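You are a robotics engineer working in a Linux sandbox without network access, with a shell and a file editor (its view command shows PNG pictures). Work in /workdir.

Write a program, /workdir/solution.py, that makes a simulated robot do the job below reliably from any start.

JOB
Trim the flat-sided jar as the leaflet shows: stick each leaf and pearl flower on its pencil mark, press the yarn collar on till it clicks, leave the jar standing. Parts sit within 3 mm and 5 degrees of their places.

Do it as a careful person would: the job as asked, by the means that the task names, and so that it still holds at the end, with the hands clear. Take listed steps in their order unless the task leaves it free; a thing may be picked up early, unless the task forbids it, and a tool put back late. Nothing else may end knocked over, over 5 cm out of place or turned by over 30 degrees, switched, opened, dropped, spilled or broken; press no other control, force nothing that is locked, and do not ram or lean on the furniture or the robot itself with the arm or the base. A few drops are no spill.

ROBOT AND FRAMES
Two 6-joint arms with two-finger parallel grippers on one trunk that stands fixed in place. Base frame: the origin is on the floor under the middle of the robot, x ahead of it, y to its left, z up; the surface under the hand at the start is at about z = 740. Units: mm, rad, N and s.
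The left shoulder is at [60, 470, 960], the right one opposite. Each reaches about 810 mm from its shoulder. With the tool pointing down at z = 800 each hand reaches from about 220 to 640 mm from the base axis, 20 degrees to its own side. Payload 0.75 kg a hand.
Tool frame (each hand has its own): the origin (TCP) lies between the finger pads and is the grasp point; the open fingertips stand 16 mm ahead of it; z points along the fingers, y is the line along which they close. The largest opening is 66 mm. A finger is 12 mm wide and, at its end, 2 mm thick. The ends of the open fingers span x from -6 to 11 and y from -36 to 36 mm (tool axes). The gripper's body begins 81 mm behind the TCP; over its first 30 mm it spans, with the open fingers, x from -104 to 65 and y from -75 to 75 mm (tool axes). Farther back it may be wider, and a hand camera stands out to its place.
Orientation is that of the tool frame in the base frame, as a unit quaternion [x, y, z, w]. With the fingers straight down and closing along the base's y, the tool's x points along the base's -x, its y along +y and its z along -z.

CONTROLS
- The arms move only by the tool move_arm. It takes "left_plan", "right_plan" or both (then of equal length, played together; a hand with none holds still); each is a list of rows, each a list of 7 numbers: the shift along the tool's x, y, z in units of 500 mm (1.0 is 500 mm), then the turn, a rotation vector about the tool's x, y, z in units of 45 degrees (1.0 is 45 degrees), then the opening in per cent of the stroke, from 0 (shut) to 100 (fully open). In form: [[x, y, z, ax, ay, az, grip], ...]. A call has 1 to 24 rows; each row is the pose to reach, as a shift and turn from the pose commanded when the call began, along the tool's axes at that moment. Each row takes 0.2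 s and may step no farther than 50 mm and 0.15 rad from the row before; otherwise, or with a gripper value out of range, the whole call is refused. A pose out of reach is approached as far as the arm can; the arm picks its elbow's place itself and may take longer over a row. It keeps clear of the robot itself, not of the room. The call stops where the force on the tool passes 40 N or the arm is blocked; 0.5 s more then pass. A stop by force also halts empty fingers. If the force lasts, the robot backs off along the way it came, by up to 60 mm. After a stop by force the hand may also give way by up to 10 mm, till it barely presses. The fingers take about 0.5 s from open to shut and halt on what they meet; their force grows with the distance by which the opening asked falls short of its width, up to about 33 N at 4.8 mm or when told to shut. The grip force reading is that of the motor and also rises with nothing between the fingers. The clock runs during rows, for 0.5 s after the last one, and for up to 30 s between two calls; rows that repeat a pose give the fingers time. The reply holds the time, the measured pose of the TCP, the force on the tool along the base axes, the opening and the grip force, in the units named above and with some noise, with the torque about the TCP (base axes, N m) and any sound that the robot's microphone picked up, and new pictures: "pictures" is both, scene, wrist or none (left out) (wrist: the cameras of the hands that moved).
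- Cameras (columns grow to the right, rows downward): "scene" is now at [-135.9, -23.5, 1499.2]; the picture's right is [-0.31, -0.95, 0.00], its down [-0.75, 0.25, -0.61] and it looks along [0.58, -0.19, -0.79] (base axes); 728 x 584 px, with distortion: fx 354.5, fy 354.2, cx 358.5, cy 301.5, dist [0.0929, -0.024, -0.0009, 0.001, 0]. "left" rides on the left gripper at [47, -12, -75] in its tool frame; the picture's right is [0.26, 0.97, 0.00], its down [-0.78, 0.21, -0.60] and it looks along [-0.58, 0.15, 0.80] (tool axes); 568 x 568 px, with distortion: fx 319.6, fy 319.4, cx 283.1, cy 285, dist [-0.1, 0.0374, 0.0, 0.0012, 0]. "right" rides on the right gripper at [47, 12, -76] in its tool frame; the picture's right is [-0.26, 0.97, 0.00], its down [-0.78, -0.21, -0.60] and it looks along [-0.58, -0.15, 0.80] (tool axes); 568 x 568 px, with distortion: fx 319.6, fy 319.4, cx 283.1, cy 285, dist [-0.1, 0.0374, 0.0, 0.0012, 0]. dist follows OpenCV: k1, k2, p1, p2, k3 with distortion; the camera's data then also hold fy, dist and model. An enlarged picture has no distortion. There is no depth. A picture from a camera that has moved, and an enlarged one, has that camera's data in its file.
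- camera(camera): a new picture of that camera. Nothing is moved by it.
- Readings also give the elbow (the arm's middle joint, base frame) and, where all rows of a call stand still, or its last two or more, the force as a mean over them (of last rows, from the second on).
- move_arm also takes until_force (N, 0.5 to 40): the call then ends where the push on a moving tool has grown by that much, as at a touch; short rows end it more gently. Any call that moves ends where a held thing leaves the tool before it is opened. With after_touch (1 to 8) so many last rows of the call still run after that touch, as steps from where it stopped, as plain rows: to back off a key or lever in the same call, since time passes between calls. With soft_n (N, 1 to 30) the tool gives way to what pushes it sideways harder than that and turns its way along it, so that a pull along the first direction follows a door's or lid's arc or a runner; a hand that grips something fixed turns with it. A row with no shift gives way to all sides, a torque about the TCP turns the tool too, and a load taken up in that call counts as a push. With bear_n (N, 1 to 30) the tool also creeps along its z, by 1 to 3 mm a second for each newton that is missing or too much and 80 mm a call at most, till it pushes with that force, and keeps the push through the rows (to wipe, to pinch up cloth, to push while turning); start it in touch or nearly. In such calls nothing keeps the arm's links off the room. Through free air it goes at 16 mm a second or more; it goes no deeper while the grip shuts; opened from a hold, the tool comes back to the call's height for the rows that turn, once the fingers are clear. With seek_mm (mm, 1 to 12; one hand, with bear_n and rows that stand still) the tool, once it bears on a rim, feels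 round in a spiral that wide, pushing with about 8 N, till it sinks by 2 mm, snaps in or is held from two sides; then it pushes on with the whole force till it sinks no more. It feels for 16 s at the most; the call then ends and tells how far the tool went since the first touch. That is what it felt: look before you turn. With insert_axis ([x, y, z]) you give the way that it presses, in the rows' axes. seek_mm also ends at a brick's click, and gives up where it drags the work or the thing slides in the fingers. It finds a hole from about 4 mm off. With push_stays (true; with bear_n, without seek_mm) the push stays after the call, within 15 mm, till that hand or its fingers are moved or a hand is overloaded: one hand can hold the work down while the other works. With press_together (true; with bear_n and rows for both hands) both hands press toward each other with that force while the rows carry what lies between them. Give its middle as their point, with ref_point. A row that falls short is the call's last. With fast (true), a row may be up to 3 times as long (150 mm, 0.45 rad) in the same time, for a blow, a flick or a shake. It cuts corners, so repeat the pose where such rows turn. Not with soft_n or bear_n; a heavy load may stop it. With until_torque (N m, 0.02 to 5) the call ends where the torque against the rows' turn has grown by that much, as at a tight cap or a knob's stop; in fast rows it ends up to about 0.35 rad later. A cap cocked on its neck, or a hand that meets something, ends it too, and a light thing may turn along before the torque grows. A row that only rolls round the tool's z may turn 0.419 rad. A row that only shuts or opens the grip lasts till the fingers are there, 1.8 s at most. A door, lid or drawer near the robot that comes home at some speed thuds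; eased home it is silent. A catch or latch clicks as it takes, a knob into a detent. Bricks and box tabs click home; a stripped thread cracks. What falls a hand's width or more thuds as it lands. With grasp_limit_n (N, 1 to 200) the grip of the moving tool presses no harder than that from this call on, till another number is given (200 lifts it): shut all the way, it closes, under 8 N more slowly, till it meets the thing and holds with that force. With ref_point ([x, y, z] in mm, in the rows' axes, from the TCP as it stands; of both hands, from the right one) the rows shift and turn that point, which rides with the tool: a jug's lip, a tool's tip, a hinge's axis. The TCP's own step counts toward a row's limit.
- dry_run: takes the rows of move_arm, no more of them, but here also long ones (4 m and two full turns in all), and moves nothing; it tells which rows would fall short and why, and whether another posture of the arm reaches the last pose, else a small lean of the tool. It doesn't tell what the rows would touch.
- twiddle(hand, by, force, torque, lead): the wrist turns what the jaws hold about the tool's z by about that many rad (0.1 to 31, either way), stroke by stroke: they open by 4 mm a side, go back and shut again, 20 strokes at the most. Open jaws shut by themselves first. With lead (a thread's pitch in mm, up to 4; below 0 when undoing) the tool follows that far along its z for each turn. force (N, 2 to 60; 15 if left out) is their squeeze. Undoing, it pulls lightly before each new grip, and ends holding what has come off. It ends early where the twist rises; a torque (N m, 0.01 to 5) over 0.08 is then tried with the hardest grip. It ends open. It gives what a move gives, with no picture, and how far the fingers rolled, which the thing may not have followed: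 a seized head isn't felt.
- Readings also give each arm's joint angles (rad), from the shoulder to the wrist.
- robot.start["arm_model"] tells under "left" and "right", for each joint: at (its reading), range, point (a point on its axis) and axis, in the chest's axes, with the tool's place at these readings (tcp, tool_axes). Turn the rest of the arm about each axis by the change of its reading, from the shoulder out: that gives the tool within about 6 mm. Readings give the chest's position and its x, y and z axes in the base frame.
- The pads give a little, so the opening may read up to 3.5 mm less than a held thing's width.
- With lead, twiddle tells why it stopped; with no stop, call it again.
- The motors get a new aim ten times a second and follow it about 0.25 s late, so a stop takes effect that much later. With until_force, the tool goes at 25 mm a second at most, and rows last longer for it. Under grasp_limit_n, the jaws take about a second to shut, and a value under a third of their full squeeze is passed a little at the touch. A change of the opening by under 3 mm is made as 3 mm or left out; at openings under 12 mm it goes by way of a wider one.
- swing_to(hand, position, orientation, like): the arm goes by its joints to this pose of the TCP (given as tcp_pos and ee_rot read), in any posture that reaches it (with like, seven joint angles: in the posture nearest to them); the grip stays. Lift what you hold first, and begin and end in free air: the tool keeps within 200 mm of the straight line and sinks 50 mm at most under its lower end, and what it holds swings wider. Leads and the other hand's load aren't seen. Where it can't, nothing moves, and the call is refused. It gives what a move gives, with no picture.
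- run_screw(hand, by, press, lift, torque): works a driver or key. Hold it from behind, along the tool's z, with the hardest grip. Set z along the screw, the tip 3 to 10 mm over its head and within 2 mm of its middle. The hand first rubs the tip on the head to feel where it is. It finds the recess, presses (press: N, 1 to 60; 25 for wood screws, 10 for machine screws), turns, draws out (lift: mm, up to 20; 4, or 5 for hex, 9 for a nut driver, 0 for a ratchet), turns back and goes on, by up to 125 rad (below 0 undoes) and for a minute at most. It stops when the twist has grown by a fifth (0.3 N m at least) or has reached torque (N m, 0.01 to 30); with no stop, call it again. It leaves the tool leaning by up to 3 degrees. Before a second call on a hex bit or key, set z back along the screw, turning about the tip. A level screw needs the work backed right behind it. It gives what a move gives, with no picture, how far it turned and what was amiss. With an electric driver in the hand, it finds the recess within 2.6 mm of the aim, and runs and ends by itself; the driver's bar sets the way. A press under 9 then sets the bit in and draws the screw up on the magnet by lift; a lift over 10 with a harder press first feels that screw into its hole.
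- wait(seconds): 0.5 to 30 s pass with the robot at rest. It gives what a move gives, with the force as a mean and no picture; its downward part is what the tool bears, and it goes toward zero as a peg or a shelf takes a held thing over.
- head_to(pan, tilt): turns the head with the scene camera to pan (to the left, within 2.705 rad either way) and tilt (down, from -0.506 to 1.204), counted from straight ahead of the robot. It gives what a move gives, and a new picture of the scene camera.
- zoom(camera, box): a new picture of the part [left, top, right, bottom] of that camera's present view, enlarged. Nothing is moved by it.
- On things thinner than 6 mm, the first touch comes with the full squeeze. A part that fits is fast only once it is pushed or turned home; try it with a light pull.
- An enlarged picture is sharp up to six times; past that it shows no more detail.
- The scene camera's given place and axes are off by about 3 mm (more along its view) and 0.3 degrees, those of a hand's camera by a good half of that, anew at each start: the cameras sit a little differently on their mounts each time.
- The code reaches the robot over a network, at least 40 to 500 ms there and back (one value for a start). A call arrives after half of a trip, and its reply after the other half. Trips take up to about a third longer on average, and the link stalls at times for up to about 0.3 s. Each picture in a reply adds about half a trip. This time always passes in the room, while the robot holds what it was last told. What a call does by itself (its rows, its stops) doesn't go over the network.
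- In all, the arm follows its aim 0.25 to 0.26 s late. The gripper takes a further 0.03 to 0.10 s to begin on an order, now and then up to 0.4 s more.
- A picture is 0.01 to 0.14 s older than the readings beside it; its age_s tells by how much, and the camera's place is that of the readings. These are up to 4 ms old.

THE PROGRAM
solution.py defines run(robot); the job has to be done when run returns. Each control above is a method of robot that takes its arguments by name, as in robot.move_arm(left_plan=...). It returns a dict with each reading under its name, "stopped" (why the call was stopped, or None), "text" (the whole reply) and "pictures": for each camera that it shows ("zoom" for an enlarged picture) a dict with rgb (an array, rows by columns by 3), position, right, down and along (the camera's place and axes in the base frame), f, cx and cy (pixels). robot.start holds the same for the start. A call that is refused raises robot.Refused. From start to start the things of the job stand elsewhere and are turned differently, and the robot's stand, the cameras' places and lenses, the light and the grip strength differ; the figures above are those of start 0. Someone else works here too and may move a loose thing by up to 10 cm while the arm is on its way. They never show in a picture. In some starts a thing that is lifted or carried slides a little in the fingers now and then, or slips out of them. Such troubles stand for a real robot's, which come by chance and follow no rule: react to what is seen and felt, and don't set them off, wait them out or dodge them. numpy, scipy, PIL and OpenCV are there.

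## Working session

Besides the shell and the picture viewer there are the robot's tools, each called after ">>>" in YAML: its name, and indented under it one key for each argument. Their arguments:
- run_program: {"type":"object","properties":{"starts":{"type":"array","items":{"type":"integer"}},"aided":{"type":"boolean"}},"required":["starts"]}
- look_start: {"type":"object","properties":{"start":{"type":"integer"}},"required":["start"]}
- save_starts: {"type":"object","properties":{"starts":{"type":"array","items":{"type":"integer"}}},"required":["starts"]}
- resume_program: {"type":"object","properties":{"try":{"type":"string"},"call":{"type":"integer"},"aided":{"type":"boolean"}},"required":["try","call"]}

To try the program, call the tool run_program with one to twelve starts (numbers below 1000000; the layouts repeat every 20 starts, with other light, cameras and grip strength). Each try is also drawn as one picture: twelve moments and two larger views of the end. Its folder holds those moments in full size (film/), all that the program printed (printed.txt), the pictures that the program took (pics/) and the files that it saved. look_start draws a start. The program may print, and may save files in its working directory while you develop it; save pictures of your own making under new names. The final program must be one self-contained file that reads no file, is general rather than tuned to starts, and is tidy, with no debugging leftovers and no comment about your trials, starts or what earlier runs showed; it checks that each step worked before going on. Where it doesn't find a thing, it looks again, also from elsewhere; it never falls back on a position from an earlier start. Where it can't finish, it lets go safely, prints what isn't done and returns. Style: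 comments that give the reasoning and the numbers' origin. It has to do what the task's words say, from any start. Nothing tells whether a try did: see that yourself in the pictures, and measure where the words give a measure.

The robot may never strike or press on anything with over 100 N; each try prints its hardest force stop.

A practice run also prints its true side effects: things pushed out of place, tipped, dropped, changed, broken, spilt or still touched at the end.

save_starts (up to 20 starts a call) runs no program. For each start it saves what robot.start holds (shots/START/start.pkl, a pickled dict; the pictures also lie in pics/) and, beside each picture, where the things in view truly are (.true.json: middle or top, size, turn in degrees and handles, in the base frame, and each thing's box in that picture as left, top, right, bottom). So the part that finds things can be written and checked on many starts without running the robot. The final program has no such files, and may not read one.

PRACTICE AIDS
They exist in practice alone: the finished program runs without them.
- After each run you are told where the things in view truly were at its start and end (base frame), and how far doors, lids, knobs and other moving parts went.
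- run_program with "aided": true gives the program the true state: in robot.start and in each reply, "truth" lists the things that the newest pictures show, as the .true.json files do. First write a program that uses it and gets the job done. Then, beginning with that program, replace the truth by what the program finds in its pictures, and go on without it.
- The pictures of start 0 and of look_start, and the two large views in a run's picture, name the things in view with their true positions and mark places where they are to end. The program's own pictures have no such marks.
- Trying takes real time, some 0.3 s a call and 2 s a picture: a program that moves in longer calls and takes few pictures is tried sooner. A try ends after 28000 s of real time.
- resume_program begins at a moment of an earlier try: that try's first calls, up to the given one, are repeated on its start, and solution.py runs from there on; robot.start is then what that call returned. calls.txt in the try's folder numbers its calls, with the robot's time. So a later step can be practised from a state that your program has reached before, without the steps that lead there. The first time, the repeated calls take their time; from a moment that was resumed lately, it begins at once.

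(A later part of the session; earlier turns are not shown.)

```bash
cd /workdir && cat src/c_shapes.py src/c_sight.py
```

```text
BLUE, NAVY, PALE, WOOD, LINE = range(5)
MARKS = [pose(rot_z(angle), (u, v, 0)) for u, v, angle in [(-19.5, 80, 112), (0, 83, 90), (19.5, 80, 68), (-16.5, 44, 90),
                                                           (16.5, 44, 90), (-16.5, 19, 90), (16.5, 19, 90)]]
NECK = np.array([0, 122.0, -25])


def ring(radius, z, n=24):
    t = np.arange(n) * 2 * np.pi / n
    return np.c_[radius * np.cos(t), radius * np.sin(t), np.full(n, z)]


def rounded(half_x, half_y, radius, z):
    t = np.radians((np.arange(4)[:, None] * 90 + np.linspace(0, 90, 5)).ravel())
    corner = np.repeat([(1, 1), (-1, 1), (-1, -1), (1, -1)], 5, axis=0) * [half_x - radius, half_y - radius]
    return np.c_[corner + radius * np.c_[np.cos(t), np.sin(t)], np.full(20, z)]


def lens(half_length, half_width, z):
    """A leaf shape of two arcs, long along x."""
    r = (half_length ** 2 + half_width ** 2) / (2 * half_width)
    t = np.linspace(-1, 1, 13)[:-1] * np.arcsin(half_length / r)
    arc = np.c_[-r * np.sin(t), r * np.cos(t) - r + half_width, np.full(12, z)]
    return np.vstack([arc, arc * [-1, -1, 1]])


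def along(loop, n, kind, spread, on_face=False):
    """n edge points on a closed line that has the thing on its left: rows of point, direction, kind and error in mm."""
    sides = np.roll(loop, -1, 0) - loop
    lengths = np.linalg.norm(sides, axis=1) + 1e-9
    ends = np.cumsum(lengths)
    s = (np.arange(n) + 0.5) / n * ends[-1]
    i = np.searchsorted(ends, s)
    ways = sides[i] / lengths[i, None]
    return np.c_[loop[i] + ways * (s - ends[i] + lengths[i])[:, None], ways, np.tile([kind, spread, on_face], (n, 1))]


def flatten(points, eye):
    """The points as an eye sees them, in a picture whose axes turn the same way as x and y do from above."""
    z = eye - points.mean(0)
    x = np.cross([0.3, 0.5, 0.1], z)
    axes = np.array([x, np.cross(z, x), z])
    seen = (points - eye) @ (axes / np.linalg.norm(axes, axis=1)[:, None]).T
    return (-1000 * seen[:, :2] / seen[:, 2:]).astype(np.float32)


def silhouette(cloud, eye):
    return cloud[cv2.convexHull(flatten(cloud, eye), returnPoints=False)[:, 0]]


class Shape:
    """A convex thing: its points, the colour inside its outline, and the size in mm of a step in searching for it."""

    def __init__(self, cloud, kind, cell, spread, period=180):
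        self.cloud, self.kind, self.cell, self.spread, self.period = cloud, kind, cell, spread, period
        self.middle = (cloud.min(0) + cloud.max(0)) / 2
        self.radius = np.linalg.norm(cloud - self.middle, axis=1).max()

    def edges(self, eye):
        return along(silhouette(self.cloud, eye), 48, self.kind, self.spread)


class Leaf(Shape):
    def __init__(self):
        super().__init__(np.vstack([lens(13.9, 5.4, 4), lens(13.9, 5.4, 0.3)]), NAVY, 0.6, 0.25)

    def edges(self, eye):
        """The glossy wall mirrors what is around it, unless it is seen from the side."""
        face = self.cloud[:24] if eye[2] > 0 else self.cloud[24:]
        return along(silhouette(face if abs(eye[2]) > 0.85 * norm(eye) else self.cloud, eye), 48, NAVY, self.spread)


class Collar(Shape):
    def __init__(self):
        super().__init__(np.vstack([ring(25.2, -7), ring(25.2, 7), ring(24, 8), ring(24, -8)]), BLUE, 1.0, 0.3, 30)

    def edges(self, eye):
        """The outline, and that of the hole as far as one can see through it."""
        rims = [ring(21.3, z * np.sign(eye[2])) for z in (6.5, -6.5)]
        found = [super().edges(eye)]
        for rim, other in (rims, rims[::-1]):
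            rows = along(rim[::-1] if eye[2] > 0 else rim, 28, BLUE, 0.4)
            flat = flatten(np.vstack([other, rows[:, :3]]), eye)
            found.append(rows[[cv2.pointPolygonTest(flat[:24], tuple(p), False) > 0 for p in flat[24:].tolist()]])
        return np.vstack(found)


class Jar(Shape):
    UPRIGHT = pose(rot_x(-90), (0, 0, -25))

    def __init__(self):
        levels = [(0, 3), (3, 0), (59, 0), (106, 0), (112, 5)]
        super().__init__(apply(self.UPRIGHT, np.vstack([rounded(38 - i, 25 - i, 9.5 - i, v) for v, i in levels])),
                         BLUE, 1.6, 0.6)
        self.stuck = {}

    def edges(self, eye):
        """The outline, the near side of the border between blue and white, and the marks that are still bare."""
        outline = along(silhouette(self.cloud, eye), 72, BLUE, self.spread)
        sight = eye - outline[:, :3]
        outline = outline[np.linalg.norm(np.cross(outline[:, 3:6], sight), axis=1) > 0.3 * np.linalg.norm(sight, axis=1)]
        outline[outline[:, 1] > 59, 6] = PALE
        found, borders = [outline], [rounded(38, 25, 9.5, 59.1)[::-1]]
        if eye[1] < 0:
            found, borders = [outline[outline[:, 1] > 2]], borders + [rounded(35, 22, 6.5, 0)]
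        for loop in borders:
            border = along(apply(self.UPRIGHT, loop), 60, BLUE, 0.5)
            sight = eye - border[:, :3]
            outward = np.cross([0, 1, 0], border[:, 3:6]) * (1 if border[0, 1] > 1 else -1)
            found.append(border[(outward * sight).sum(1) > 0.2 * np.linalg.norm(sight, axis=1)])
        if eye[2] > 0.3 * norm(eye - self.middle):
            for k, (mark, part) in enumerate(zip(MARKS, PARTS)):
                if k in self.stuck:
                    found.append(along(silhouette(apply(self.stuck[k], part.cloud), eye), 24, part.kind, 0.4, True))
                else:
                    line = lens(12.6, 4.73, 0) if part is LEAF else ring(5.7, 0)
                    found.append(along(apply(mark, line), 24, LINE, 0.12, True))
        return np.vstack(found)


LEAF = Leaf()
FLOWER = Shape(np.vstack([ring(7.6, 0), ring(7.6, 1), ring(6.6, 4), ring(4.5, 5.6)]), PALE, 0.6, 0.3, 72)
BOARD = Shape(np.vstack([rounded(100, 120, 8, z) for z in (0, 18)]), WOOD, 5.0, 1.0)
LEAFLET = Shape(np.array([(x, y, z) for y in (-210.0, 210) for x, z in ((0, 0), (143, 265), (145, 265))]), PALE, 4.0, 1.5)
COLLAR = Collar()
PARTS = [LEAF] * 3 + [FLOWER] * 4


def standing(x, y, yaw):
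    R = rot_z(yaw) @ rot_x(90)
    return pose(R, np.array([x, y, TABLE]) + 25 * R[:, 2])


def lying(x, y, yaw):
    return pose(rot_z(yaw), (x, y, TABLE + 50))


def ramp(x, low, high):
    return np.clip((x - low) / (high - low), 0, 1)


def likeness(kind, tints):
    blue, green, light = np.moveaxis(tints, -1, 0)
    if kind == BLUE:
        return ramp(blue, 0.1, 0.3)
    if kind == NAVY:
        return ramp(blue, 0.1, 0.35) * ramp(green - 0.25 * blue, 0.15, 0.0)
    if kind == WOOD:
        return ramp(blue, -0.2, -0.35) * ramp(green, 0.5, 0.3)
    return ramp(abs(blue), 0.4, 0.25) * ramp(green, -0.25, -0.12) * ramp(light, 3.9, 4.2)


def contrast(kind, inner, outer):
    """How strongly two sides differ where the inner one has the thing's colour. Shadows count less than hues."""
    return np.sqrt((inner - outer) ** 2 @ np.float32([1, 0.5, 0.4])) * likeness(kind, inner)


def edges_in(picture, shape, T):
    """A shape's edge points in the base frame, their outward normals across the line of sight, kinds and errors."""
    eye = picture.T[:3, 3]
    rows = shape.edges(apply(inv(T), eye))
    points = apply(T, rows[:, :3])
    normals = np.cross(rows[:, 3:6] @ T[:3, :3].T, eye - points)
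    return points, normals / np.linalg.norm(normals, axis=1)[:, None], rows[:, 6], rows[:, 7], rows[:, 8] > 0


def search(picture, shape, guesses, reach):
    """Slides each guessed pose level over the picture by up to `reach`: the best (score, pose) at each good place."""
    middle = apply(guesses[0], shape.middle)
    plane = inv(picture.T) @ shift(*middle)
    cell, m = shape.cell, int(reach / shape.cell)
    outlines = []
    for T in guesses:
        points, normals, kinds, _, _ = edges_in(picture, shape, T)
        a, b = (on_plane(plane, apply(inv(picture.T), p))[:, :2] for p in (points, points + 0.1 * normals))
        ways = np.round(np.arctan2(*(b - a).T[::-1]) * 8 / np.pi) % 16
        outlines.append(np.round(np.c_[a / cell, ways, kinds]).astype(int)[kinds != LINE])
    n = m + min(max(abs(o[:, :2]).max() for o in outlines), 150) + 2
    X, Y = np.meshgrid(*[np.arange(-n, n + 1.0)] * 2)
    uv = picture.project(middle + np.dstack([X, Y, 0 * X]) * cell)
    flat, clear = sample(picture.tints(middle, 0.5 * cell), uv), picture.shows(uv).astype(np.float32)
    maps = {}
    for way, kind in {tuple(row) for o in outlines for row in o[:, 2:]}:
        step = 1.6 * np.array([np.cos(way * np.pi / 8), np.sin(way * np.pi / 8)])
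        inner, outer = (sample(flat, np.dstack([X, Y]) + n + side * step) for side in (-1, 1))
        strength = contrast(kind, inner, outer)
        maps[way, kind] = np.where(clear, strength / (strength + 0.3), 0.15)
    scores = np.array([sum(maps[way, kind][n + y - m:n + y + m + 1, n + x - m:n + x + m + 1]
                           for x, y, way, kind in o if max(abs(x), abs(y)) <= n - m) / len(o) + np.zeros((2 * m + 1,) * 2)
                       for o in outlines])
    best, apart = scores.max(0), 2 * int(0.5 * shape.radius / cell) + 1
    peaks = np.argwhere((best == cv2.dilate(best, np.ones((apart, apart)))) & (best > 0.2))
    return sorted(((best[y, x], shift((x - m) * cell, (y - m) * cell, 0) @ guesses[scores[:, y, x].argmax()])
                   for y, x in peaks), key=lambda found: -found[0])


def measure(picture, shape, T, width):
    """Looks `width` mm to both sides of each edge point for the true edge, or pencil line, in the picture."""
    points, normals, kinds, spreads, face = edges_in(picture, shape, T)
    offsets, found, visible = np.zeros(len(points)), np.zeros(len(points), bool), np.zeros(len(points), bool)
    for kind, fine in set(zip(kinds, face)):
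        if fine and width > 4.5:
            continue
        rows = np.flatnonzero((kinds == kind) & (face == fine))
        side = max(0.7 if fine else 0.35 * width, 0.4, 1.5 * picture.grain(T[:3, 3]))
        t = np.linspace(-1, 1, 41) * (min(width, 2.5) if fine else width)
        uv = [picture.project(points[rows, None] + (t + s)[:, None] * normals[rows, None]) for s in (-side, 0, side)]
        inner, on, outer = (sample(picture.tints(T[:3, 3], 0.15 if kind == LINE else 0.4 * side), u) for u in uv)
        if kind == LINE:
            strength = np.minimum(inner, outer)[..., 2] - on[..., 2]
        else:
            strength = contrast(kind, inner, outer)
        shown = picture.shows(uv[0]) & picture.shows(uv[2])
        strength = gaussian_filter1d(strength * shown, 1.5, axis=1)
        j = (strength * (1 - 0.3 * (t / t[-1]) ** 2)).argmax(1)
        top = strength[np.arange(len(rows)), j, None]
        weights = np.maximum(strength - 0.6 * top, 0) * (abs(t - t[j, None]) < 1.2 * side) + 1e-9
        offsets[rows] = weights @ t / weights.sum(1)
        visible[rows] = shown[:, 14:27].all(1)
        found[rows] = visible[rows] & (top[:, 0] > (0.05 if kind == LINE else 0.1)) & (j > 0) & (j < 40)
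    return points, normals, kinds, spreads, face, offsets, found, visible


def petal_turn(picture, T):
    """By how many degrees a flower's pearls are turned from its x axis: they are lighter than the gaps between."""
    points = np.array([ring(r, 4, 60) for r in (3.5, 4.5, 5.5)])
    uv = picture.project(apply(T, points))
    light, shown = sample(picture.tints(T[:3, 3], 0.3), uv)[..., 2], picture.shows(uv)
    light = (light - gaussian_filter1d(light, 5, mode='wrap')) * shown
    wave = (light * np.exp(5j * np.arctan2(points[..., 1], points[..., 0]))).sum() / max(shown.sum(), 1)
    return np.degrees(np.angle(wave)) / 5, abs(wave)


def glitter(picture, T):
    """The fine pattern of light and dark on the face of a leaf, in steps of 0.3 mm."""
    x, y = np.meshgrid(np.arange(-9, 9.1, 0.3), np.arange(-3.3, 3.4, 0.3))
    light = sample(picture.tints(T[:3, 3], 0.2), picture.project(apply(T, np.dstack([x, y, 0 * x + 4]))))[..., 2]
    return light - cv2.GaussianBlur(light, (0, 0), 5)


def alike(pattern, other):
    """The correlation of two such patterns, either end first and shifted by up to 0.9 mm."""
    return max(cv2.matchTemplate(pattern, np.ascontiguousarray(other[3:-3, 3:-3][::way, ::way]), cv2.TM_CCOEFF_NORMED).max()
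               for way in (1, -1))


class Fit:
    """The pose near a guess at which a shape's edges lie on those in the pictures.

    `spread` says how far the guess may be off: a shift of the shape's middle and a turn about it, in base axes.
    """

    def __init__(self, pictures, shape, guess, spread, widths=(4, 2.5, 1.5, 1, 0.7)):
        self.shape, self.T = shape, guess
        spread, swell = np.r_[spread, 0.5 * shape.spread], 0.0
        for width in shape.cell * np.array(widths):
            points, normals, kinds, errors, face, offsets, found, visible = (
                np.concatenate(part) for part in zip(*[measure(p, shape, self.T, width) for p in pictures]))
            before, middle = self.T, apply(self.T, shape.middle)
            H = np.c_[normals, np.cross(points - middle, normals), kinds != LINE]
            gone = np.r_[gap(guess @ shift(*shape.middle), before @ shift(*shape.middle)), 0]
            errors = np.maximum(errors, np.where(face, 0.35, 0.25) * (width - shape.cell))
            x = np.r_[np.zeros(6), swell]
            for scale in (6, 4, 3, 2, 2, 2):
                weights = found / errors ** 2 / (1 + ((offsets - H @ x) / (scale * errors)) ** 2) ** 2 / 3
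                information, pull = H.T @ (weights[:, None] * H), H.T @ (weights * offsets)
                x = np.linalg.solve(information + np.diag(spread ** -2), pull - gone / spread ** 2)
            swell = x[6]
            self.T = shift(*x[:3]) @ about(before, middle, turn(x[3:6]))
        hits = found & (abs(offsets - H @ x) < 2 * errors + 0.1)
        self.share, self.face = (hits[rows].sum() / max(visible[rows].sum(), 20) for rows in (~face, face))
        self.face_shown = visible[face].sum() >= 20
        self.swell = swell
        loose = np.r_[50, 50, 50, 0.5, 0.5, 0.5, spread[6]] ** -2
        self.covariance = np.linalg.inv(information + np.diag(loose))[:6, :6]
        self.pearls = 1.0
        if shape in PARTS:
            ray = self.T[:3, 3] - pictures[-1].T[:3, 3]
            self.covariance[:3, :3] += np.outer(ray, ray) * 0.05 ** 2
        if shape is FLOWER:
            angle, self.pearls = petal_turn(pictures[-1], self.T)
            self.T = self.T @ pose(rot_z(angle))
            self.covariance[5] = self.covariance[:, 5] = 0
            self.covariance[5, 5] = 0.02 ** 2

    @property
    def good(self):
        if self.face_shown:
            return self.face > 0.55 and self.share > 0.45
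        return self.share > 0.7 and self.pearls > 0.015


def about(T, point, R):
    """The pose T turned by R about a point."""
    return shift(*point) @ pose(R) @ shift(*-point) @ T


def spun(T, shape, angles):
    return [about(T, apply(T, shape.middle), rot_z(angle)) for angle in angles]


def unsure(picture, shape, guesses):
    """More guesses, for a camera that may be rolled by 8 degrees and 15 mm nearer or farther than it is thought."""
    middle = apply(guesses[0], shape.middle)
    ray = (middle - picture.T[:3, 3]) / norm(middle - picture.T[:3, 3])
    return [shift(*ray * depth) @ about(T, middle, turn(ray * np.radians(roll)))
            for T in guesses for depth in (0, -13, 13) for roll in (0, -4, 4, -8, 8)]


def scan(picture, shape, guesses, middle, half, tile):
    """Searches a rectangle tile by tile, since a thing's outline changes with the direction it is seen from."""
    found = []
    xs, ys = (m + (np.arange(n) - (n - 1) / 2) * 2 * h / n
              for m, h in zip(middle, half) for n in [int(np.ceil(2 * h / tile))])
    for x in xs:
        for y in ys:
            there = [shift(*np.r_[(x, y) - apply(T, shape.middle)[:2], 0]) @ T for T in guesses]
            if picture.inside(picture.project(apply(there[0], shape.middle)), -tile / 2 / picture.grain(there[0][:3, 3])):
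                found += search(picture, shape, there, 0.55 * tile)
    distinct = []
    for score, T in sorted(found, key=lambda found: -found[0]):
        if all(norm(apply(T, shape.middle) - apply(other, shape.middle)) > 0.7 * shape.radius for _, other in distinct):
            distinct.append((score, T))
    return distinct


def recognise(picture, shape, expected, spread, reach, others=()):
    """The fit of a shape that is within about `spread` (shift and turn) and at most `reach` of a pose; or None."""
    loose = 2 * spread + [2, 2, 0, 0, 0, 0.1]
    big = isinstance(shape, Jar)
    if big and reach < 25:
        fit = Fit([picture], shape, expected, loose)
        if fit.good:
            return fit
    angles = np.arange(-90, 90, 7.5)
    guesses = spun(expected, shape, [0] if shape is FLOWER else angles[abs(angles) < 8 + 170 * spread[5]])
    if big and norm(spread[3:5]) > 0.025:
        guesses = unsure(picture, shape, [expected])
    found = [T for _, T in search(picture, shape, guesses, reach) if all(norm(gap(T, other)[:2]) > 7 for other in others)]
    for T in found[:3]:
        fit = Fit([picture], shape, T, loose, (6, 4, 2.5, 1.5, 1, 0.7) if big else (4, 2.5, 1.5, 1, 0.7))
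        if fit.good:
            return fit
    return None
```

```bash
cd /workdir && cat src/d_arm.py
```

```text
JOINTS = [0, 1, 3, 4, 5, 6]
LAG = np.array([[-4.5, -27, -12, -4, -6, -4], [4.5, -5, 4, 4, 4, 4]]) * 1e-3
RUN_IN = np.array([-12, -10, -15, -15, 10, -15]) * 1e-3
BODY = np.array([(-104, 15, -100), (-104, -15, -100), (0, 75, -60), (0, -75, -60)])
DRIFT = np.array([-0.9, 0, 0])
GIVE = np.array([0, 1 / 265, 1 / 227, 0, 0, 0])


class Trouble(Exception):
    """A step didn't work out."""


class Rest:
    """A spell in which a thing lies still: the first idea of its middle's pose, and how unsure its x, y, z (mm) and
    heading (rad) are."""

    def __init__(self, prior, spread):
        self.prior, self.spread = prior, np.array(spread, float)


class Thing:
    def __init__(self, shape, T, spread):
        self.shape = shape
        self.put(T, spread)

    def put(self, T, spread):
        self.T, self.rest = T, Rest(T @ shift(*self.shape.middle), spread)


class Arm:
    def __init__(self, robot, name):
        self.robot, self.name = robot, name
        start = robot.start
        model = start['arm_model'][name]
        chest = np.array([0, 0, start['chest position'][2]])
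        self.zero = np.array(model['at'])[JOINTS]
        self.limits = np.array(model['range'])[JOINTS]
        self.axes = np.array(model['axis'])[JOINTS]
        self.axes /= np.linalg.norm(self.axes, axis=1)[:, None]
        self.points = np.array(model['point'])[JOINTS] + chest
        self.home = pose(Rotation.from_matrix(np.array(model['tool_axes']).T).as_matrix(), model['tcp'] + chest)
        self.offsets = np.zeros(6)
        self.bias = np.array([1, -5, -4, 3, -1, 1]) * 1e-3
        self.habit = np.zeros(2)
        self.held, self.heard, self.parked = None, '', False
        self.read(start)
        self.aim, self.in_step = self.q + LAG.mean(0), False
        self.grip = 100.0
        self.lens = Picture(start['pictures'][name])
        self.cast = self.lens.grey_cast()
        self.mount = self.given_mount = inv(self.fk(self.q)[0]) @ self.lens.T
        self.tilt = np.zeros(3)
        self.rests, self.sights, self.covariance = {}, [], None

    def fk(self, q):
        R, t = np.eye(3), np.zeros(3)
        axes, points = np.empty((6, 3)), np.empty((6, 3))
        for i, (axis, point) in enumerate(zip(self.axes, self.points)):
            axes[i], points[i] = R @ axis, R @ point + t
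            R = R @ turn(axis * (q[i] - self.zero[i]))
            t = points[i] - R @ point
        T = pose(R, t) @ self.home
        return T, np.vstack([np.cross(axes, T[:3, 3] - points).T, axes.T])

    def ik(self, T, q):
        """Joint readings near q at which the tool truly is at T, or None."""
        q = q + self.offsets
        weight = np.r_[1, 1, 1, 300, 300, 300]
        for _ in range(40):
            now, J = self.fk(q)
            e, J = gap(now, T) * weight, J * weight[:, None]
            if abs(e).max() < 0.01:
                q = q - self.offsets
                return q if (q > self.limits[:, 0] + 0.03).all() and (q < self.limits[:, 1] - 0.03).all() else None
            step = np.linalg.solve(J.T @ J + np.eye(6), J.T @ e)
            q = q + step * min(1, 0.4 / max(abs(step).max(), 1e-9))
        return None

    def posture(self, T):
        """The joints for the pose T with the elbow up and the wrist bent down, or None."""
        d = T[:3, 3] - 200 * T[:3, 2] - self.points[1]
        reach = norm(d)
        if reach > 598:
            return None
        bend = np.arccos(reach / 606)
        mirror = self.axes[0, 2]
        q = np.array([mirror * np.arctan2(d[1], d[0]), 1.385 - bend - np.arcsin(d[2] / reach), 2 * bend + 0.195, 0, 0, 0])
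        wrist = Rotation.from_matrix(self.fk(q)[0][:3, :3].T @ T[:3, :3])
        q[3:] = wrist.as_euler('ZYZ') * [mirror, 1, mirror]
        q = self.ik(T, q)
        if q is None or q[4] < 0.3 or (apply(self.fk(q)[0], BODY) < [196, np.inf, 836]).all(1).any():
            return None
        return q

    def agree(self, q, said):
        """The joints near q that put the tool at the pose that was read: it has more digits than they have."""
        T, J = self.fk(q)
        weight = np.r_[10, 10, 10, 1500, 1500, 1500]
        return q + np.linalg.lstsq(np.vstack([J * weight[:, None], 1000 * np.eye(6)]),
                                   np.r_[gap(T, said) * weight, np.zeros(6)], rcond=None)[0]

    def read(self, reply):
        self.reply = reply
        said = pose(Rotation.from_quat(reply[self.name + '_ee_rot']).as_matrix(), reply[self.name + '_tcp_pos'])
        self.q = self.agree(np.array(reply[self.name + '_joint angles'])[JOINTS], said)
        self.opening = reply[self.name + '_grip_width']
        self.force = np.array(reply[self.name + '_ft_force'])
        self.heard += str(reply.get('heard') or '')

    @property
    def tool(self):
        return self.fk(self.q + self.offsets)[0]

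    def camera_at(self, q):
        return self.fk(q + self.offsets)[0] @ self.mount @ pose(turn(self.tilt))

    def look(self, box=None):
        if box is None:
            picture = Picture(self.robot.camera(camera=self.name)['pictures'][self.name], self.cast)
        else:
            picture = Picture(self.robot.zoom(camera=self.name, box=box)['pictures']['zoom'], self.cast)
        self.q = picture.q = self.agree(self.q, picture.T @ inv(self.given_mount))
        picture.T = self.camera_at(self.q)
        picture.clear = between_fingers(picture, self.mount, self.opening)
        return picture

    def look_at(self, points, margin):
        """An enlarged picture that holds the points with so many mm around them."""
        self.lens.T = self.camera_at(self.q)
        return self.look(self.lens.box(points, margin))

    def send(self, aims, **options):
        """Moves through joint aims. Rows count from the last command, so that is what is kept track of."""
        path = [self.aim]
        for aim in aims:
            step = gap(self.fk(path[-1])[0], self.fk(aim)[0])
            n = int(max(norm(step[:3]) / 45, norm(step[3:]) / 0.135)) + 1
            path += list(np.linspace(path[-1], aim, n + 1)[1:])
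        for first in range(1, len(path), 24):
            back, rows = inv(self.fk(self.aim)[0]), []
            for self.aim in path[first:first + 24]:
                step = back @ self.fk(self.aim)[0]
                rows.append([*map(float, np.r_[step[:3, 3] / 500, rotvec(step[:3, :3]) / (np.pi / 4)]), self.grip])
            self.read(self.robot.move_arm(**{self.name + '_plan': rows}, **options))
            if self.reply['stopped'] or 'out of reach' in self.reply['text']:
                self.aim, self.in_step = self.q + LAG.mean(0), False
                raise Trouble(f"the {self.name} arm fell short: {self.reply['stopped'] or 'out of reach'}")

    def solve(self, poses, q):
        qs = [q]
        for T in poses:
            q = self.ik(T, q)
            if q is None:
                return None
            qs.append(q)
        return np.array(qs)

    def postures(self, poses):
        """The joints for these poses, or None unless the tool can go through them without the wrist unwinding."""
        qs = []
        for T in poses:
            q = self.posture(T)
            if q is None or (abs(q[[3, 5]]) > 2.85).any() or (qs and abs(q - qs[-1]).max() > 1.3):
                return None
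            qs.append(q)
        return np.array(qs)

    def bearing(self, q, force):
        """How far the aims must lie beyond q for the tool to push down with this force (below 0: to bear a load)."""
        return -force * self.fk(q)[1][2] / 1000 * GIVE

    def follow(self, qs, load=0.0):
        if qs is None:
            raise Trouble(f"the way leads out of the {self.name} arm's reach")
        lag, aims = np.clip(self.aim - self.q, *LAG), []
        for step, q in zip(np.diff(qs, axis=0), qs[1:]):
            lag = np.where(step > 4e-4, LAG[1], np.where(step < -4e-4, LAG[0], lag))
            aims.append(q + lag + self.bearing(q, -load))
        self.send(aims)

    def move(self, T, step=20, load=0.0):
        """In a straight line to T."""
        start = self.tool
        d = gap(start, T)
        n = int(max(norm(d[:3]) / step, norm(d[3:]) / 0.09)) + 1
        self.follow(self.solve([between(start, T, (i + 1) / n) for i in range(n)], self.q), load)

    def travel(self, T, over):
        """Through free air to T: up to the height `over`, across and down. The wrist turns by its joints."""
        goal = self.posture(T)
        if goal is None:
            raise Trouble(f"a pose is out of the {self.name} arm's reach")
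        a, b = self.tool[:3, 3], T[:3, 3]
        if norm(a[:2] - b[:2]) < 25:
            over = 0
        corners = np.array([[*a, 0], [*a[:2], max(a[2], over), 0], [*b[:2], max(b[2], over), 1], [*b, 1]])
        qs = [self.q]
        for first, last in zip(corners, corners[1:]):
            n = int(np.ceil(max(norm((last - first)[:3]) / 35, (last - first)[3] * abs(goal - self.q).max() / 0.1)))
            for point in np.linspace(first, last, n + 1)[1:]:
                seed = self.q + (goal - self.q) * point[3]
                q = self.ik(pose(self.fk(seed + self.offsets)[0][:3, :3], point[:3]), seed)
                qs.append(seed if q is None else q)
        self.parked = False
        self.follow(np.array(qs))
        if not self.in_step:
            self.swing(T)

    def settle(self, T):
        """Moves to T in straight lines, aiming off by what the readings miss it by; tells how far off it ends."""
        aim = raised(T, 2.5)
        for attempt in range(5):
            self.move(aim, step=12)
            miss = gap(T, self.tool)[:3]
            dbg('  settle', miss, self.force)
            if norm(miss) < 2 + 0.5 * attempt or norm(self.force) > 14:
                break
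            aim = shift(*-0.6 * miss) @ aim
        return norm(miss)

    def approach(self, T, within=1.0):
        """Comes down on T so that every joint arrives from the same side, again while the readings miss it.
        Gives the pose that the tool has come to, and whether it rests on something short of T."""
        q = self.ik(shift(*-DRIFT) @ T, self.q)
        if q is None:
            raise Trouble(f"a pose is out of the {self.name} arm's reach")
        J = self.fk(q + self.offsets)[1]
        up = np.linalg.solve(J, [0, 0, 7, 0, 0, 0])
        for attempt in range(4):
            aim = q + self.bias
            before = aim + 2 * up + RUN_IN - 0.7 * (LAG[1] - LAG[0]) * (RUN_IN < 0)
            lift = [self.aim + 2 * up] if self.tool[2, 3] < T[2, 3] + 8 else [(self.aim + before) / 2]
            self.send(lift + [before, before, aim + 2 * up + RUN_IN / 2, aim + 2 * up, aim + up, aim + up / 3, aim])
            reached = shift(*DRIFT) @ self.tool
            miss = gap(T, reached)
            dbg('   approach', miss[:3], np.degrees(miss[3:]), np.round(self.bias * 1e3, 1), self.force)
            blocked = miss[2] > 1.8 and self.force[2] > 6
            if not blocked:
                self.bias -= 0.4 * np.linalg.solve(J, np.clip(miss, -2.5, 2.5) * [1, 1, 1, 0, 0, 1])
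            if max(norm(miss[:2]), abs(miss[2])) < within * (1 + 0.2 * attempt) or (blocked and attempt):
                break
        return reached, blocked

    def push(self, force, rows, let_up=0):
        """Presses straight down from where the tool rests, eases off again, and tells how hard it pressed."""
        aim, more = self.aim.copy(), self.bearing(self.q, force)
        self.send([aim + more / 2] + [aim + more] * rows)
        pressed, T = self.force[2], self.tool
        self.send([aim + more / 2, aim] + [aim - more / 2] * let_up + [aim])
        return pressed, T

    def swing(self, T):
        q = self.posture(T)
        T = self.fk(q)[0]
        self.read(self.robot.swing_to(hand=self.name, position=T[:3, 3].tolist(),
                                      orientation=Rotation.from_matrix(T[:3, :3]).as_quat().tolist(),
                                      like=np.insert(q, 2, 0).tolist()))
        self.aim, self.in_step = q, True

    def jaws(self, opening, force=200):
        self.grip = float(np.clip(opening / 0.655, 0, 100))
        self.send([self.aim] * 2, grasp_limit_n=force)

    def outward(self, point):
        """The direction from the shoulder to the point, in degrees."""
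        return np.degrees(np.arctan2(*(point - self.points[1])[1::-1]))

    def view(self, point, distance, lean, side=0, roll=0):
        """The tool's pose from which the camera sees the point just over the fingertips."""
        R = rot_z(self.outward(point) + side) @ rot_y(-lean) @ rot_z(roll) @ DOWN
        return pose(R, point - R @ [47 - 0.25 * distance, 0, distance - 75])

    def park(self):
        if not self.parked:
            self.travel(pose(DOWN, [300, np.sign(self.points[1, 1]) * 470, 1000]), 930)
            self.parked = True

    def find_mount(self):
        views = []
        for opening in (20, 66):
            self.jaws(opening)
            views.append((self.look([134, 70, 434, 370]), self.opening))
        mount, share = fit_mount(views, self.given_mount)
        dbg('mount', (inv(self.given_mount) @ mount)[:3, 3], share)
        if share > 0.6:
            self.mount = mount
        return share > 0.6

    def landmark(self, rest):
        x = self.rests[rest]
        return pose(turn([0, 0, x[3]]) @ rest.prior[:3, :3], rest.prior[:3, 3] + x[:3])

    def sensitivity(self, rest, q, point):
        """How a sight of a landmark at this point changes with all the unknowns, and the covariance of the play."""
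        tool, J = self.fk(q + self.offsets)
        camera = self.camera_at(q)
        H = np.zeros((6, 9 + 4 * len(self.rests)))
        H[:, :6] = np.vstack([J[:3] - skew(point - tool[:3, 3]) @ J[3:], J[3:]])
        H[:, 6:9] = np.vstack([-skew(point - camera[:3, 3]) @ camera[:3, :3], camera[:3, :3]])
        H[[0, 1, 2, 5], 9 + 4 * list(self.rests).index(rest) + np.arange(4)] = -1
        return H, H[:, :6] @ H[:, :6].T * 1e-6 + np.diag([0.04] * 3 + [1e-6] * 3)

    def calibrate(self):
        spread = np.concatenate([[0.03] * 6, [0.006] * 3, *[rest.spread for rest in self.rests]])
        for first in (True, False, False):
            x = np.concatenate([self.offsets, self.tilt, *self.rests.values()])
            rows, misses = [np.diag(1 / spread)], [x / spread]
            for rest, q, relative, covariance in self.sights:
                seen = self.camera_at(q) @ relative
                H, play = self.sensitivity(rest, q, seen[:3, 3])
                whiten = np.linalg.inv(np.linalg.cholesky(covariance + play))
                miss = whiten @ gap(self.landmark(rest), seen)
                trust = 1 if first else 1 / np.sqrt(1 + miss @ miss / 30)
                rows.append(trust * whiten @ H)
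                misses.append(trust * miss)
            A = np.vstack(rows)
            self.covariance = np.linalg.inv(A.T @ A)
            x = x - self.covariance @ A.T @ np.concatenate(misses)
            self.offsets, self.tilt = x[:6], x[6:9]
            self.rests = dict(zip(self.rests, x[9:].reshape(-1, 4)))

    def expect(self, thing, q):
        """The pose of the thing's middle as it should be met in the posture q, and the covariance of that."""
        if thing.rest not in self.rests:
            self.rests[thing.rest] = np.zeros(4)
            self.calibrate()
        middle = self.landmark(thing.rest)
        H, play = self.sensitivity(thing.rest, q, middle[:3, 3])
        return middle, H @ self.covariance @ H.T + play

    def doubt(self, thing, T):
        """By about how many mm the tool would miss the thing when sent to T."""
        q = self.posture(T)
        return np.sqrt(np.trace(self.expect(thing, self.q if q is None else q)[1][:3, :3]))

    def see(self, thing, picture=None, others=()):
        """Looks for the thing near where it should be; if it is there, its pose and the calibration are brought up
        to date."""
        shape, centre = thing.shape, shift(*thing.shape.middle)
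        middle, doubt = self.expect(thing, self.q)
        spread = np.sqrt(np.diag(doubt))
        expected, reach = middle @ inv(centre), min(3 * norm(spread[:3]) + 6, 50)
        picture = picture or self.look_at(apply(expected, shape.cloud), 0.6 * reach)
        fit = recognise(picture, shape, expected, spread, reach, others)
        if fit is None:
            dbg('  see', shape.kind, 'NOT FOUND', self.robot.n, expected[:3, 3], spread[:3])
            return None
        miss = gap(middle, fit.T @ centre)
        surprise = miss @ np.linalg.solve(doubt + fit.covariance, miss)
        dbg('  see', shape.kind, self.robot.n, 'miss', miss * [1, 1, 1, 57, 57, 57], 'sd', spread[:3], f'chi {surprise:.0f} share {fit.share:.2f} face {fit.face:.2f} swell {fit.swell:.2f} pearls {fit.pearls:.2f}')
        if norm(miss[3:5]) > 0.07 + 4 * norm(spread[3:5]):
            return None
        if surprise > 35:
            moved = shift(*miss[:2], 0) @ about(expected, middle[:3, 3], turn([0, 0, miss[5]]))
            thing.put(moved, (15, 15, thing.rest.spread[2], 0.3))
            self.expect(thing, self.q)
        self.sights.append((thing.rest, picture.q, inv(picture.T) @ fit.T @ centre, fit.covariance))
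        self.locate(thing)
        picture.T = self.camera_at(picture.q)
        return fit

    def locate(self, thing):
        """Brings the calibration up to date, and the thing's pose. The newest sight, which must be of this thing,
        also tells of the play that the arm has in its present posture."""
        self.calibrate()
        _, q, relative, covariance = self.sights[-1]
        middle = self.landmark(thing.rest)
        play = self.sensitivity(thing.rest, q, middle[:3, 3])[1]
        local = play @ np.linalg.solve(play + covariance, gap(middle, self.camera_at(q) @ relative))
        thing.T = pose(turn([0, 0, local[5]]) @ middle[:3, :3], middle[:3, 3] + local[:3]) @ shift(*-thing.shape.middle)
```

```bash
cd /workdir && cat src/e_plan.py src/f_scene.py src/dev.py src/x6.py
```

```text
TIP = np.array([3.5, 0, 16])
PAD = np.array([2.7, 0, 6])
HAND = np.array([(x, y, z) for xs, w, z in (((-104, 65), 75, -81), ((-6, 11), 36, 16)) for x in xs for y in (-w, w)])


def neck_grip(lean, around=0):
    """The tool in the jar's frame: `lean` degrees off the jar's axis, `around` degrees from the marked side."""
    R = rot_y(around) @ rot_x(lean - 90) @ np.array([[0, -1.0, 0], [-1, 0, 0], [0, 0, -1]])
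    a = np.radians(lean)
    return pose(R, np.array([0, 115.5 + 6 * np.sin(a) + 10 * np.cos(a), -25]) - R @ PAD)


def top_grip(height, turned=0, lean=0):
    """The tool in a part's frame: from above, with the fingertips' lower corner at this height."""
    R = rot_z(turned) @ rot_y(lean) @ DOWN
    return pose(R, np.array([0, 0, height + 5.2 * abs(R[2, 0])]) - R @ TIP)


def raised(T, height):
    return shift(0, 0, height) @ T


def backed(T):
    """The tool drawn back along its fingers till they are clear of the jar's neck."""
    return T @ shift(0, 0, -45)


def hovering(T, shape=None):
    """The tool so far above and behind its place that the camera sees that place past the fingertips, or past
    the collar in them."""
    return raised(T, 50) @ shift(-25, 0, 0) if shape is COLLAR else raised(T, 42) @ shift(-10, 0, 0)


def flipped(J):
    return J @ shift(0, 0, -50) @ pose(rot_y(180))


def is_upright(J):
    return J[2, 1] > 0.9


def upper_side(J):
    """By how many degrees a lying jar's upper side is round from the marked one."""
    return np.degrees(np.arctan2(J[2, 0], J[2, 2]))


def rising(J, n=15):
    """Poses that tip a lying jar up over the edge of its foot."""
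    edge = np.r_[apply(J, [0, 0, -25])[:2], TABLE]
    axis = np.cross(J[:3, 1], [0, 0, 1])
    return [about(J, edge, turn(axis * f * np.pi / 2)) for f in np.linspace(0, 1, n + 1)]


def on_its_back(J):
    return J @ shift(0, 0, -50) @ pose(rot_x(-90)) @ shift(0, 0, 50)


def gliding(J, to, angle, n=None):
    """Poses that take a standing jar's axis to a place while it turns by an angle."""
    neck = apply(J, NECK)
    way = np.r_[to[:2] - neck[:2], 0]
    n = n or int(max(norm(way) / 15, abs(angle) / 6)) + 1
    return [shift(*way * f) @ about(J, neck, rot_z(angle * f)) for f in np.linspace(0, 1, n + 1)]


def outline(left, right, low, high):
    """Points round a rectangle."""
    return along(np.array([(left, low, 0), (right, low, 0), (right, high, 0), (left, high, 0)], float), 44, 0, 0)[:, :3]


FOOT = outline(-38, 38, -50, 0)[:, [0, 2, 1]]
BED = outline(-40, 40, -50, 135)


class Table:
    """What is known to be table, and what lies on it."""

    def __init__(self, picture, boards, leaflet, disproved):
        self.boards, self.leaflet, self.things, self.disproved = boards, leaflet, [], disproved
        corners = np.vstack([apply(B, BOARD.cloud) for B in boards])
        xs, ys = corners[:, 0].min() - 4 - np.arange(0, 200, 4), np.linspace(*[B[1, 3] for B in boards], 40)
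        grid = np.stack(np.meshgrid(xs, ys, [TABLE]), -1)[:, :, 0]
        light = sample(picture.tints(corners[0], 1), picture.project(grid))[..., 2]
        edge = np.median(abs(light[:, 3:] - light[:, :-3]), 0) > 0.1
        if edge.any():
            corners = np.vstack([corners, grid[[0, -1], edge.argmax()]])
        self.rim = ConvexHull(corners[:, :2]).equations

    def within(self, points):
        return -(points[..., :2] @ self.rim[:, :2].T + self.rim[:, 2]).max(-1)

    def off_boards(self, points):
        """The distance to the nearest board, below 0 over one."""
        points = np.concatenate([points[..., :2], 0 * points[..., :1]], -1)
        return np.min([(abs(apply(inv(B), points)[..., :2]) - [100, 120]).max(-1) for B in self.boards], 0)

    def off_leaflet(self, points):
        """The distance to the space behind the leaflet's face, which leans back by 143 mm over its 265."""
        x, y, z = np.moveaxis(apply(inv(self.leaflet), points), -1, 0)
        return np.max([0.47 * z - 0.88 * x, abs(y) - 210, z - 265], 0)

    def off_things(self, points, but=None):
        return np.min([np.linalg.norm(points[..., :2] - thing.T[:2, 3], axis=-1) - thing.shape.radius
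                       for thing in self.things if thing is not but] + [np.full(points.shape[:-1], 999.0)], 0)

    def room(self, points):
        return np.minimum(self.off_boards(points), self.off_things(points))

    def places(self, step):
        """A grid over the table."""
        grid = np.stack(np.meshgrid(np.arange(200, 750, step), np.arange(-650, 650, step), [0.0]), -1).reshape(-1, 3)
        return grid[self.within(grid) > 0]


def tipping(arm, J, leans=(70, 80, 60)):
    """The grip and the joints' way for tipping up a jar that lies at J, with the run-in at both ends; or None."""
    for lean, aside in [(lean, aside) for lean in leans for aside in (0, -12, 12, -22, 22, -33, 33)]:
        grip = neck_grip(lean, upper_side(J) + aside)
        path = [T @ grip for T in rising(J, 3)]
        if arm.postures([backed(path[0]), *path, backed(path[-1])]) is not None:
            return grip
    return None


def beyond_reach(arms, J, places=np.zeros(3)):
    """By how much the farthest mark of a lying jar, shifted by each of `places`, is too far for its arm."""
    marks = apply(J, [mark[:3, 3] for mark in MARKS]) + places[..., None, :]
    shoulders = np.array([arms[part is FLOWER].points[1] for part in PARTS])
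    return np.linalg.norm((marks - shoulders)[..., :2], axis=-1).max(-1) - 592


def choose_bed(table, arms):
    """Where to lay the jar down: with the most to spare to the boards, the table's rim and the arms' reach."""
    places, options = table.places(6), []
    for yaw in range(10, 71, 5):
        J = lying(0, 0, yaw)
        spots = places[beyond_reach(arms, J, places) < 0]
        bed = spots[:, None] + apply(J, BED)
        spare = np.min([table.room(bed).min(1), table.within(bed[:, BED[:, 1] < 100]).min(1),
                        -beyond_reach(arms, J, spots),
                        605 - np.linalg.norm((spots + apply(J, NECK) - arms[1].points[1])[:, :2], axis=1)], 0)
        options += [(min(s, 25) - 0.03 * x - 0.05 * abs(yaw - 40), x, y, yaw) for s, (x, y, _) in zip(spare, spots) if s > 2]
    for _, x, y, yaw in sorted(options, reverse=True):
        if all(tipping(arms[1], lying(x + d, y + d, yaw), [70]) is not None for d in (-10, 0, 8)):
            return lying(x, y, yaw)
    raise Trouble('there is no room to lay the jar down')


def choose_meeting(table, arms, J):
    """Where to stand the jar for the collar: both arms must reach it from straight above."""
    places = table.places(6)
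    reach = np.max([np.linalg.norm((places - arm.points[1])[:, :2], axis=1) for arm in arms], 0)
    foot = places[:, None] + apply(J, FOOT) - apply(J, NECK)
    spare = np.min([table.room(foot).min(1), table.within(foot).min(1), 580 - reach], 0)
    if spare.max() < 2:
        raise Trouble('there is no room to stand the jar where both arms reach it')
    return places[spare.argmax()]


def carrying(arm, J, to, angle):
    """The grip on a standing jar and the way round in which the arm can carry and turn it; or None."""
    for lean in (0, 15, 30, 45) if is_upright(J) else (80, 70, 60):
        options = []
        for way in (angle, angle - np.copysign(360, angle))[:1 + (abs(angle) > 90)]:
            for around in range(0, 360, 20) if is_upright(J) else upper_side(J) + np.arange(-30, 31, 15):
                grip = neck_grip(lean, around)
                path = [T @ grip for T in gliding(J, to, way, int(abs(way) / 45) + 2)]
                qs = arm.postures([backed(path[0]), *path, backed(path[-1])])
                if qs is not None:
                    options.append((abs(qs[:, 5]).max() + abs(qs[:, 3]).max() + abs(way) / 100, around, way))
        if options:
            _, around, way = min(options)
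            return neck_grip(lean, around), way
    return None


def choose_grip(arm, table, shape, here, there, height, turns=(0, 180)):
    """The part's frame (of those that look alike) and the grip on it that suit both taking it and putting it down."""
    for lean in (0, 15, -15, 30, -30):
        options = []
        for turned in turns:
            grip = top_grip(height, turned, lean)
            for P in [here @ pose(rot_z(a)) for a in range(0, 360, shape.period)]:
                ends = [arm.postures([T @ grip, hovering(T @ grip, held)]) for T, held in ((P, None), (there, shape))]
                if ends[0] is not None and ends[1] is not None:
                    spare = min(table.off_leaflet(apply(T @ grip, HAND)).min() for T in (P, there))
                    if spare > 12:
                        options.append((abs(ends[0][0, 5]) + abs(ends[1][0, 5]) + 40 / spare, P, grip))
        if options:
            return min(options, key=lambda option: option[0])[1:]
    raise Trouble(f'the {arm.name} arm cannot reach a part or its place')


class Scene:
    """The head's camera, which finds things to about 8 mm while both arms are parked."""

    def __init__(self, robot, pan):
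        self.robot = robot
        self.whole = Picture(robot.head_to(pan=pan, tilt=0.95)['pictures']['scene'])
        self.whole.cast = self.whole.grey_cast()

    def look_at(self, points, margin):
        reply = self.robot.zoom(camera='scene', box=self.whole.box(points, margin))
        return Picture(reply['pictures']['zoom'], self.whole.cast)

    def find_boards(self):
        guesses = [pose(rot_z(angle), (0, 0, TABLE)) for angle in range(0, 180, 8)]
        fits = [Fit([self.whole], BOARD, T, [20, 20, 2, 0.003, 0.003, 0.2])
                for _, T in scan(self.whole, BOARD, guesses, (450, 0), (170, 525), 350)[:4]]
        boards = [fit.T for fit in fits if fit.share > 0.65][:2]
        if len(boards) < 2:
            raise Trouble('the two boards are not to be seen')
        return sorted(boards, key=lambda B: -B[1, 3])

    def find_leaflet(self):
        guesses = [pose(rot_z(angle), (0, 0, TABLE)) for angle in range(-28, 29, 4)]
        for _, T in scan(self.whole, LEAFLET, guesses, (720, 0), (150, 350), 100)[:3]:
            fit = Fit([self.whole], LEAFLET, T, [20, 20, 2, 0.003, 0.02, 0.2], (5, 3, 2, 1.5, 1))
            if fit.share > 0.6:
                return fit.T
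        raise Trouble('the leaflet is not to be seen')

    def find_jar(self, shape, last):
        """The jar's pose, standing or lying, and whether it is known which of its wide sides has the marks."""
        on_side = pose(rot_y(90), (25, 0, -12))
        kinds = [[standing(0, 0, yaw) for yaw in range(0, 180, 15)],
                 [lying(0, 0, yaw) for yaw in range(0, 360, 12)],
                 [lying(0, 0, yaw) @ on_side for yaw in range(0, 360, 12)]]
        if last is not None and not is_upright(last):
            kinds[:2] = kinds[1::-1]
        spread = [20, 20, 3, 0.005, 0.005, 0.2]
        for guesses in kinds:
            for _, T in scan(self.whole, shape, guesses, (450, 0), (190, 330), 110)[:3]:
                rough = Fit([self.whole], shape, T, spread, (5, 3, 2, 2))
                if rough.share < 0.55:
                    continue
                picture = self.look_at(apply(rough.T, shape.cloud), 25)
                fits = [Fit([picture], shape, J, spread) for J in (rough.T, flipped(rough.T))]
                dbg('  jar?', rough.T[:3, 3], [(round(f.share, 2), round(f.face, 2), f.face_shown) for f in fits])
                fits.sort(key=lambda fit: (fit.good, fit.face_shown, -fit.T[1, 2]))
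                if fits[1].good:
                    found = fits[1].T
                    level = min((J for T in guesses for J in (T, flipped(T))), key=lambda J: norm(gap(J, found)[3:]))
                    J = pose(turn([0, 0, gap(level, found)[5]]) @ level[:3, :3], [*found[:2, 3], level[2, 3]])
                    return J, fits[0].face_shown or fits[1].face_shown
        raise Trouble('the jar is not to be seen')

    def find_loose(self, table, jar, wanted):
        """Looks on the boards first, then round them, till as many loose things as are wanted are on the table."""
        steps = [(0, 0), (80, 100), (80, -100), (-80, 100), (-80, -100)]
        for middle in [B[:2, 3] + step for step in steps for B in table.boards]:
            if len(table.things) < sum(wanted.values()):
                find_loose(self.look_at([*middle, TABLE + 25], 160), middle, 180, table, jar, wanted)


def collar_poses():
    """The collar lying flat, or leaning on a board's edge, which tilts it by about 40 degrees."""
    return [shift(0, 0, TABLE + 20)] + [pose(rot_z(a) @ rot_y(40), (0, 0, TABLE + 22)) for a in range(0, 360, 30)]


def resting(T, eye, table, jar):
    """Moves a pose along the line of sight to what the thing can lie on: with the doubt about its height."""
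    def at(height):
        return shift(*(T[:3, 3] - eye) * (height - T[2, 3]) / (T[2, 3] - eye[2])) @ T

    u, v, _ = apply(inv(jar.T), at(TABLE + 50)[:3, 3])
    if jar.T[2, 2] > 0.9 and abs(u) < 36 and 0 < v < 110:
        return at(TABLE + 50), 2
    if table.off_boards(at(TABLE + 18)[:3, 3]) < 0:
        return at(TABLE + 26), 6
    return at(TABLE), 2


def find_loose(picture, middle, half, table, jar, wanted):
    """Adds what a picture shows in a square round `middle` to the table's things, up to the numbers wanted."""
    kinds = [(COLLAR, collar_poses(), 0.25), (LEAF, spun(shift(0, 0, TABLE + 25), LEAF, range(0, 180, 12)), 0.4),
             (FLOWER, [shift(0, 0, TABLE + 25)], 0.22)]
    if jar.T[2, 2] < 0.9:
        picture.hide(apply(jar.T, jar.shape.cloud))
    for k, T in jar.shape.stuck.items():
        picture.hide(apply(jar.T @ T, PARTS[k].cloud * 1.25))
    for shape, guesses, least in kinds:
        missing = wanted.get(shape, 0) - sum(thing.shape is shape for thing in table.things)
        for thing in table.things:
            picture.hide(apply(thing.T, thing.shape.cloud * 1.15))
        slack = 0.2 if shape is COLLAR else 0.003
        for score, T in scan(picture, shape, guesses, middle, (half, half), 120)[:30] if missing else []:
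            if score < least or not missing:
                break
            fit = Fit([picture], shape, T, [3, 3, 2, slack, slack, 0.2])
            T, height = (fit.T, 6) if shape is COLLAR else resting(fit.T, picture.T[:3, 3], table, jar)
            dbg('  loose?', shape.kind, T[:3, 3], f'{score:.2f} {fit.share:.2f} {fit.pearls:.2f}') if fit.good else 0
            if (fit.good and fit.pearls > 0.035 and table.within(T[:3, 3]) > -130 and table.off_leaflet(T[:3, 3]) > 5
                    and table.off_things(T[:3, 3]) > 0 and all(norm(T[:2, 3] - place[:2]) > 12 for place in table.disproved)):
                table.things.append(Thing(shape, T, (6, 6, height, 1.0 if shape is FLOWER else 0.1)))
                missing -= 1
import builtins, pickle
np.set_printoptions(precision=2, suppress=True, linewidth=200)
_f = open('dbg.txt', 'w')
def dbg(*a, **k): builtins.print(*a, **k, file=_f, flush=True)
def truth(r, name): return [t for t in r['truth'] if name in t['name']]
def show(a, t=''):
    T = a.tool; r = a.reply
    dbg(t, r['clock'], T[:3, 3], np.degrees(rotvec(T[:3, :3] @ DOWN.T)), 'F', a.force, 'M', r[a.name+'_ft_torque'], 'g', a.opening, r[a.name + '_grip_force'], 'c-q', np.round((a.aim - a.q) * 1000, 1), r['stopped'] or '', [l for l in r['text'].split('\n') if 'ound' in l or 'click' in l])
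def szoom(robot, P, w=50):
    s = Picture(robot.start['pictures']['scene']) if 'scene' in robot.start['pictures'] else SCENE
    m = s.project(np.array(P, float))
    return robot.zoom(camera='scene', box=[int(m[0] - w), int(m[1] - w * .8), int(m[0] + w), int(m[1] + w * .8)])
class Rec:
    """records every reply; replays the first n of an earlier record"""
    def __init__(s, robot, replay=None, n=0):
        s.robot = robot; s.Refused = getattr(robot, 'Refused', RuntimeError); s.old = []
        s.out = open('rec.pkl', 'wb'); s.n = 0
        if replay:
            f = open(replay + '/rec.pkl', 'rb')
            try:
                while len(s.old) <= n: s.old.append(pickle.load(f))
            except EOFError: pass
            first = s.old.pop(0); s.start = unpack(first[2]); pickle.dump(first, s.out)
        else:
            s.start = robot.start; pickle.dump(('start', {}, pack(s.start)), s.out)
    def __getattr__(s, name):
        def call(**k):
            s.n += 1
            if s.old:
                item = s.old.pop(0)
                if item[0] != name: raise RuntimeError(f'replay diverged at {s.n}: {item[0]} vs {name}')
                pickle.dump(item, s.out); s.out.flush()
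                if item[2] is None: raise s.Refused('replayed')
                return unpack(item[2])
            try: r = getattr(s.robot, name)(**k)
            except s.Refused as e:
                dbg('REFUSED', name, e); pickle.dump((name, k, None), s.out); raise
            pickle.dump((name, k, pack(r)), s.out); s.out.flush()
            return r
        return call
def pack(r):
    r = dict(r); r['pictures'] = {c: dict(p, rgb=cv2.imencode('.png', np.asarray(p['rgb']))[1]) for c, p in (r.get('pictures') or {}).items()}; return r
def unpack(r):
    r = dict(r); r['pictures'] = {c: dict(p, rgb=cv2.imdecode(p['rgb'], 1)) for c, p in r['pictures'].items()}; return r
def records(path):
    f = open(path + '/rec.pkl', 'rb')
    try:
        while True: yield pickle.load(f)
    except EOFError: pass
def run(robot):
    Job(Rec(robot)).work()
```

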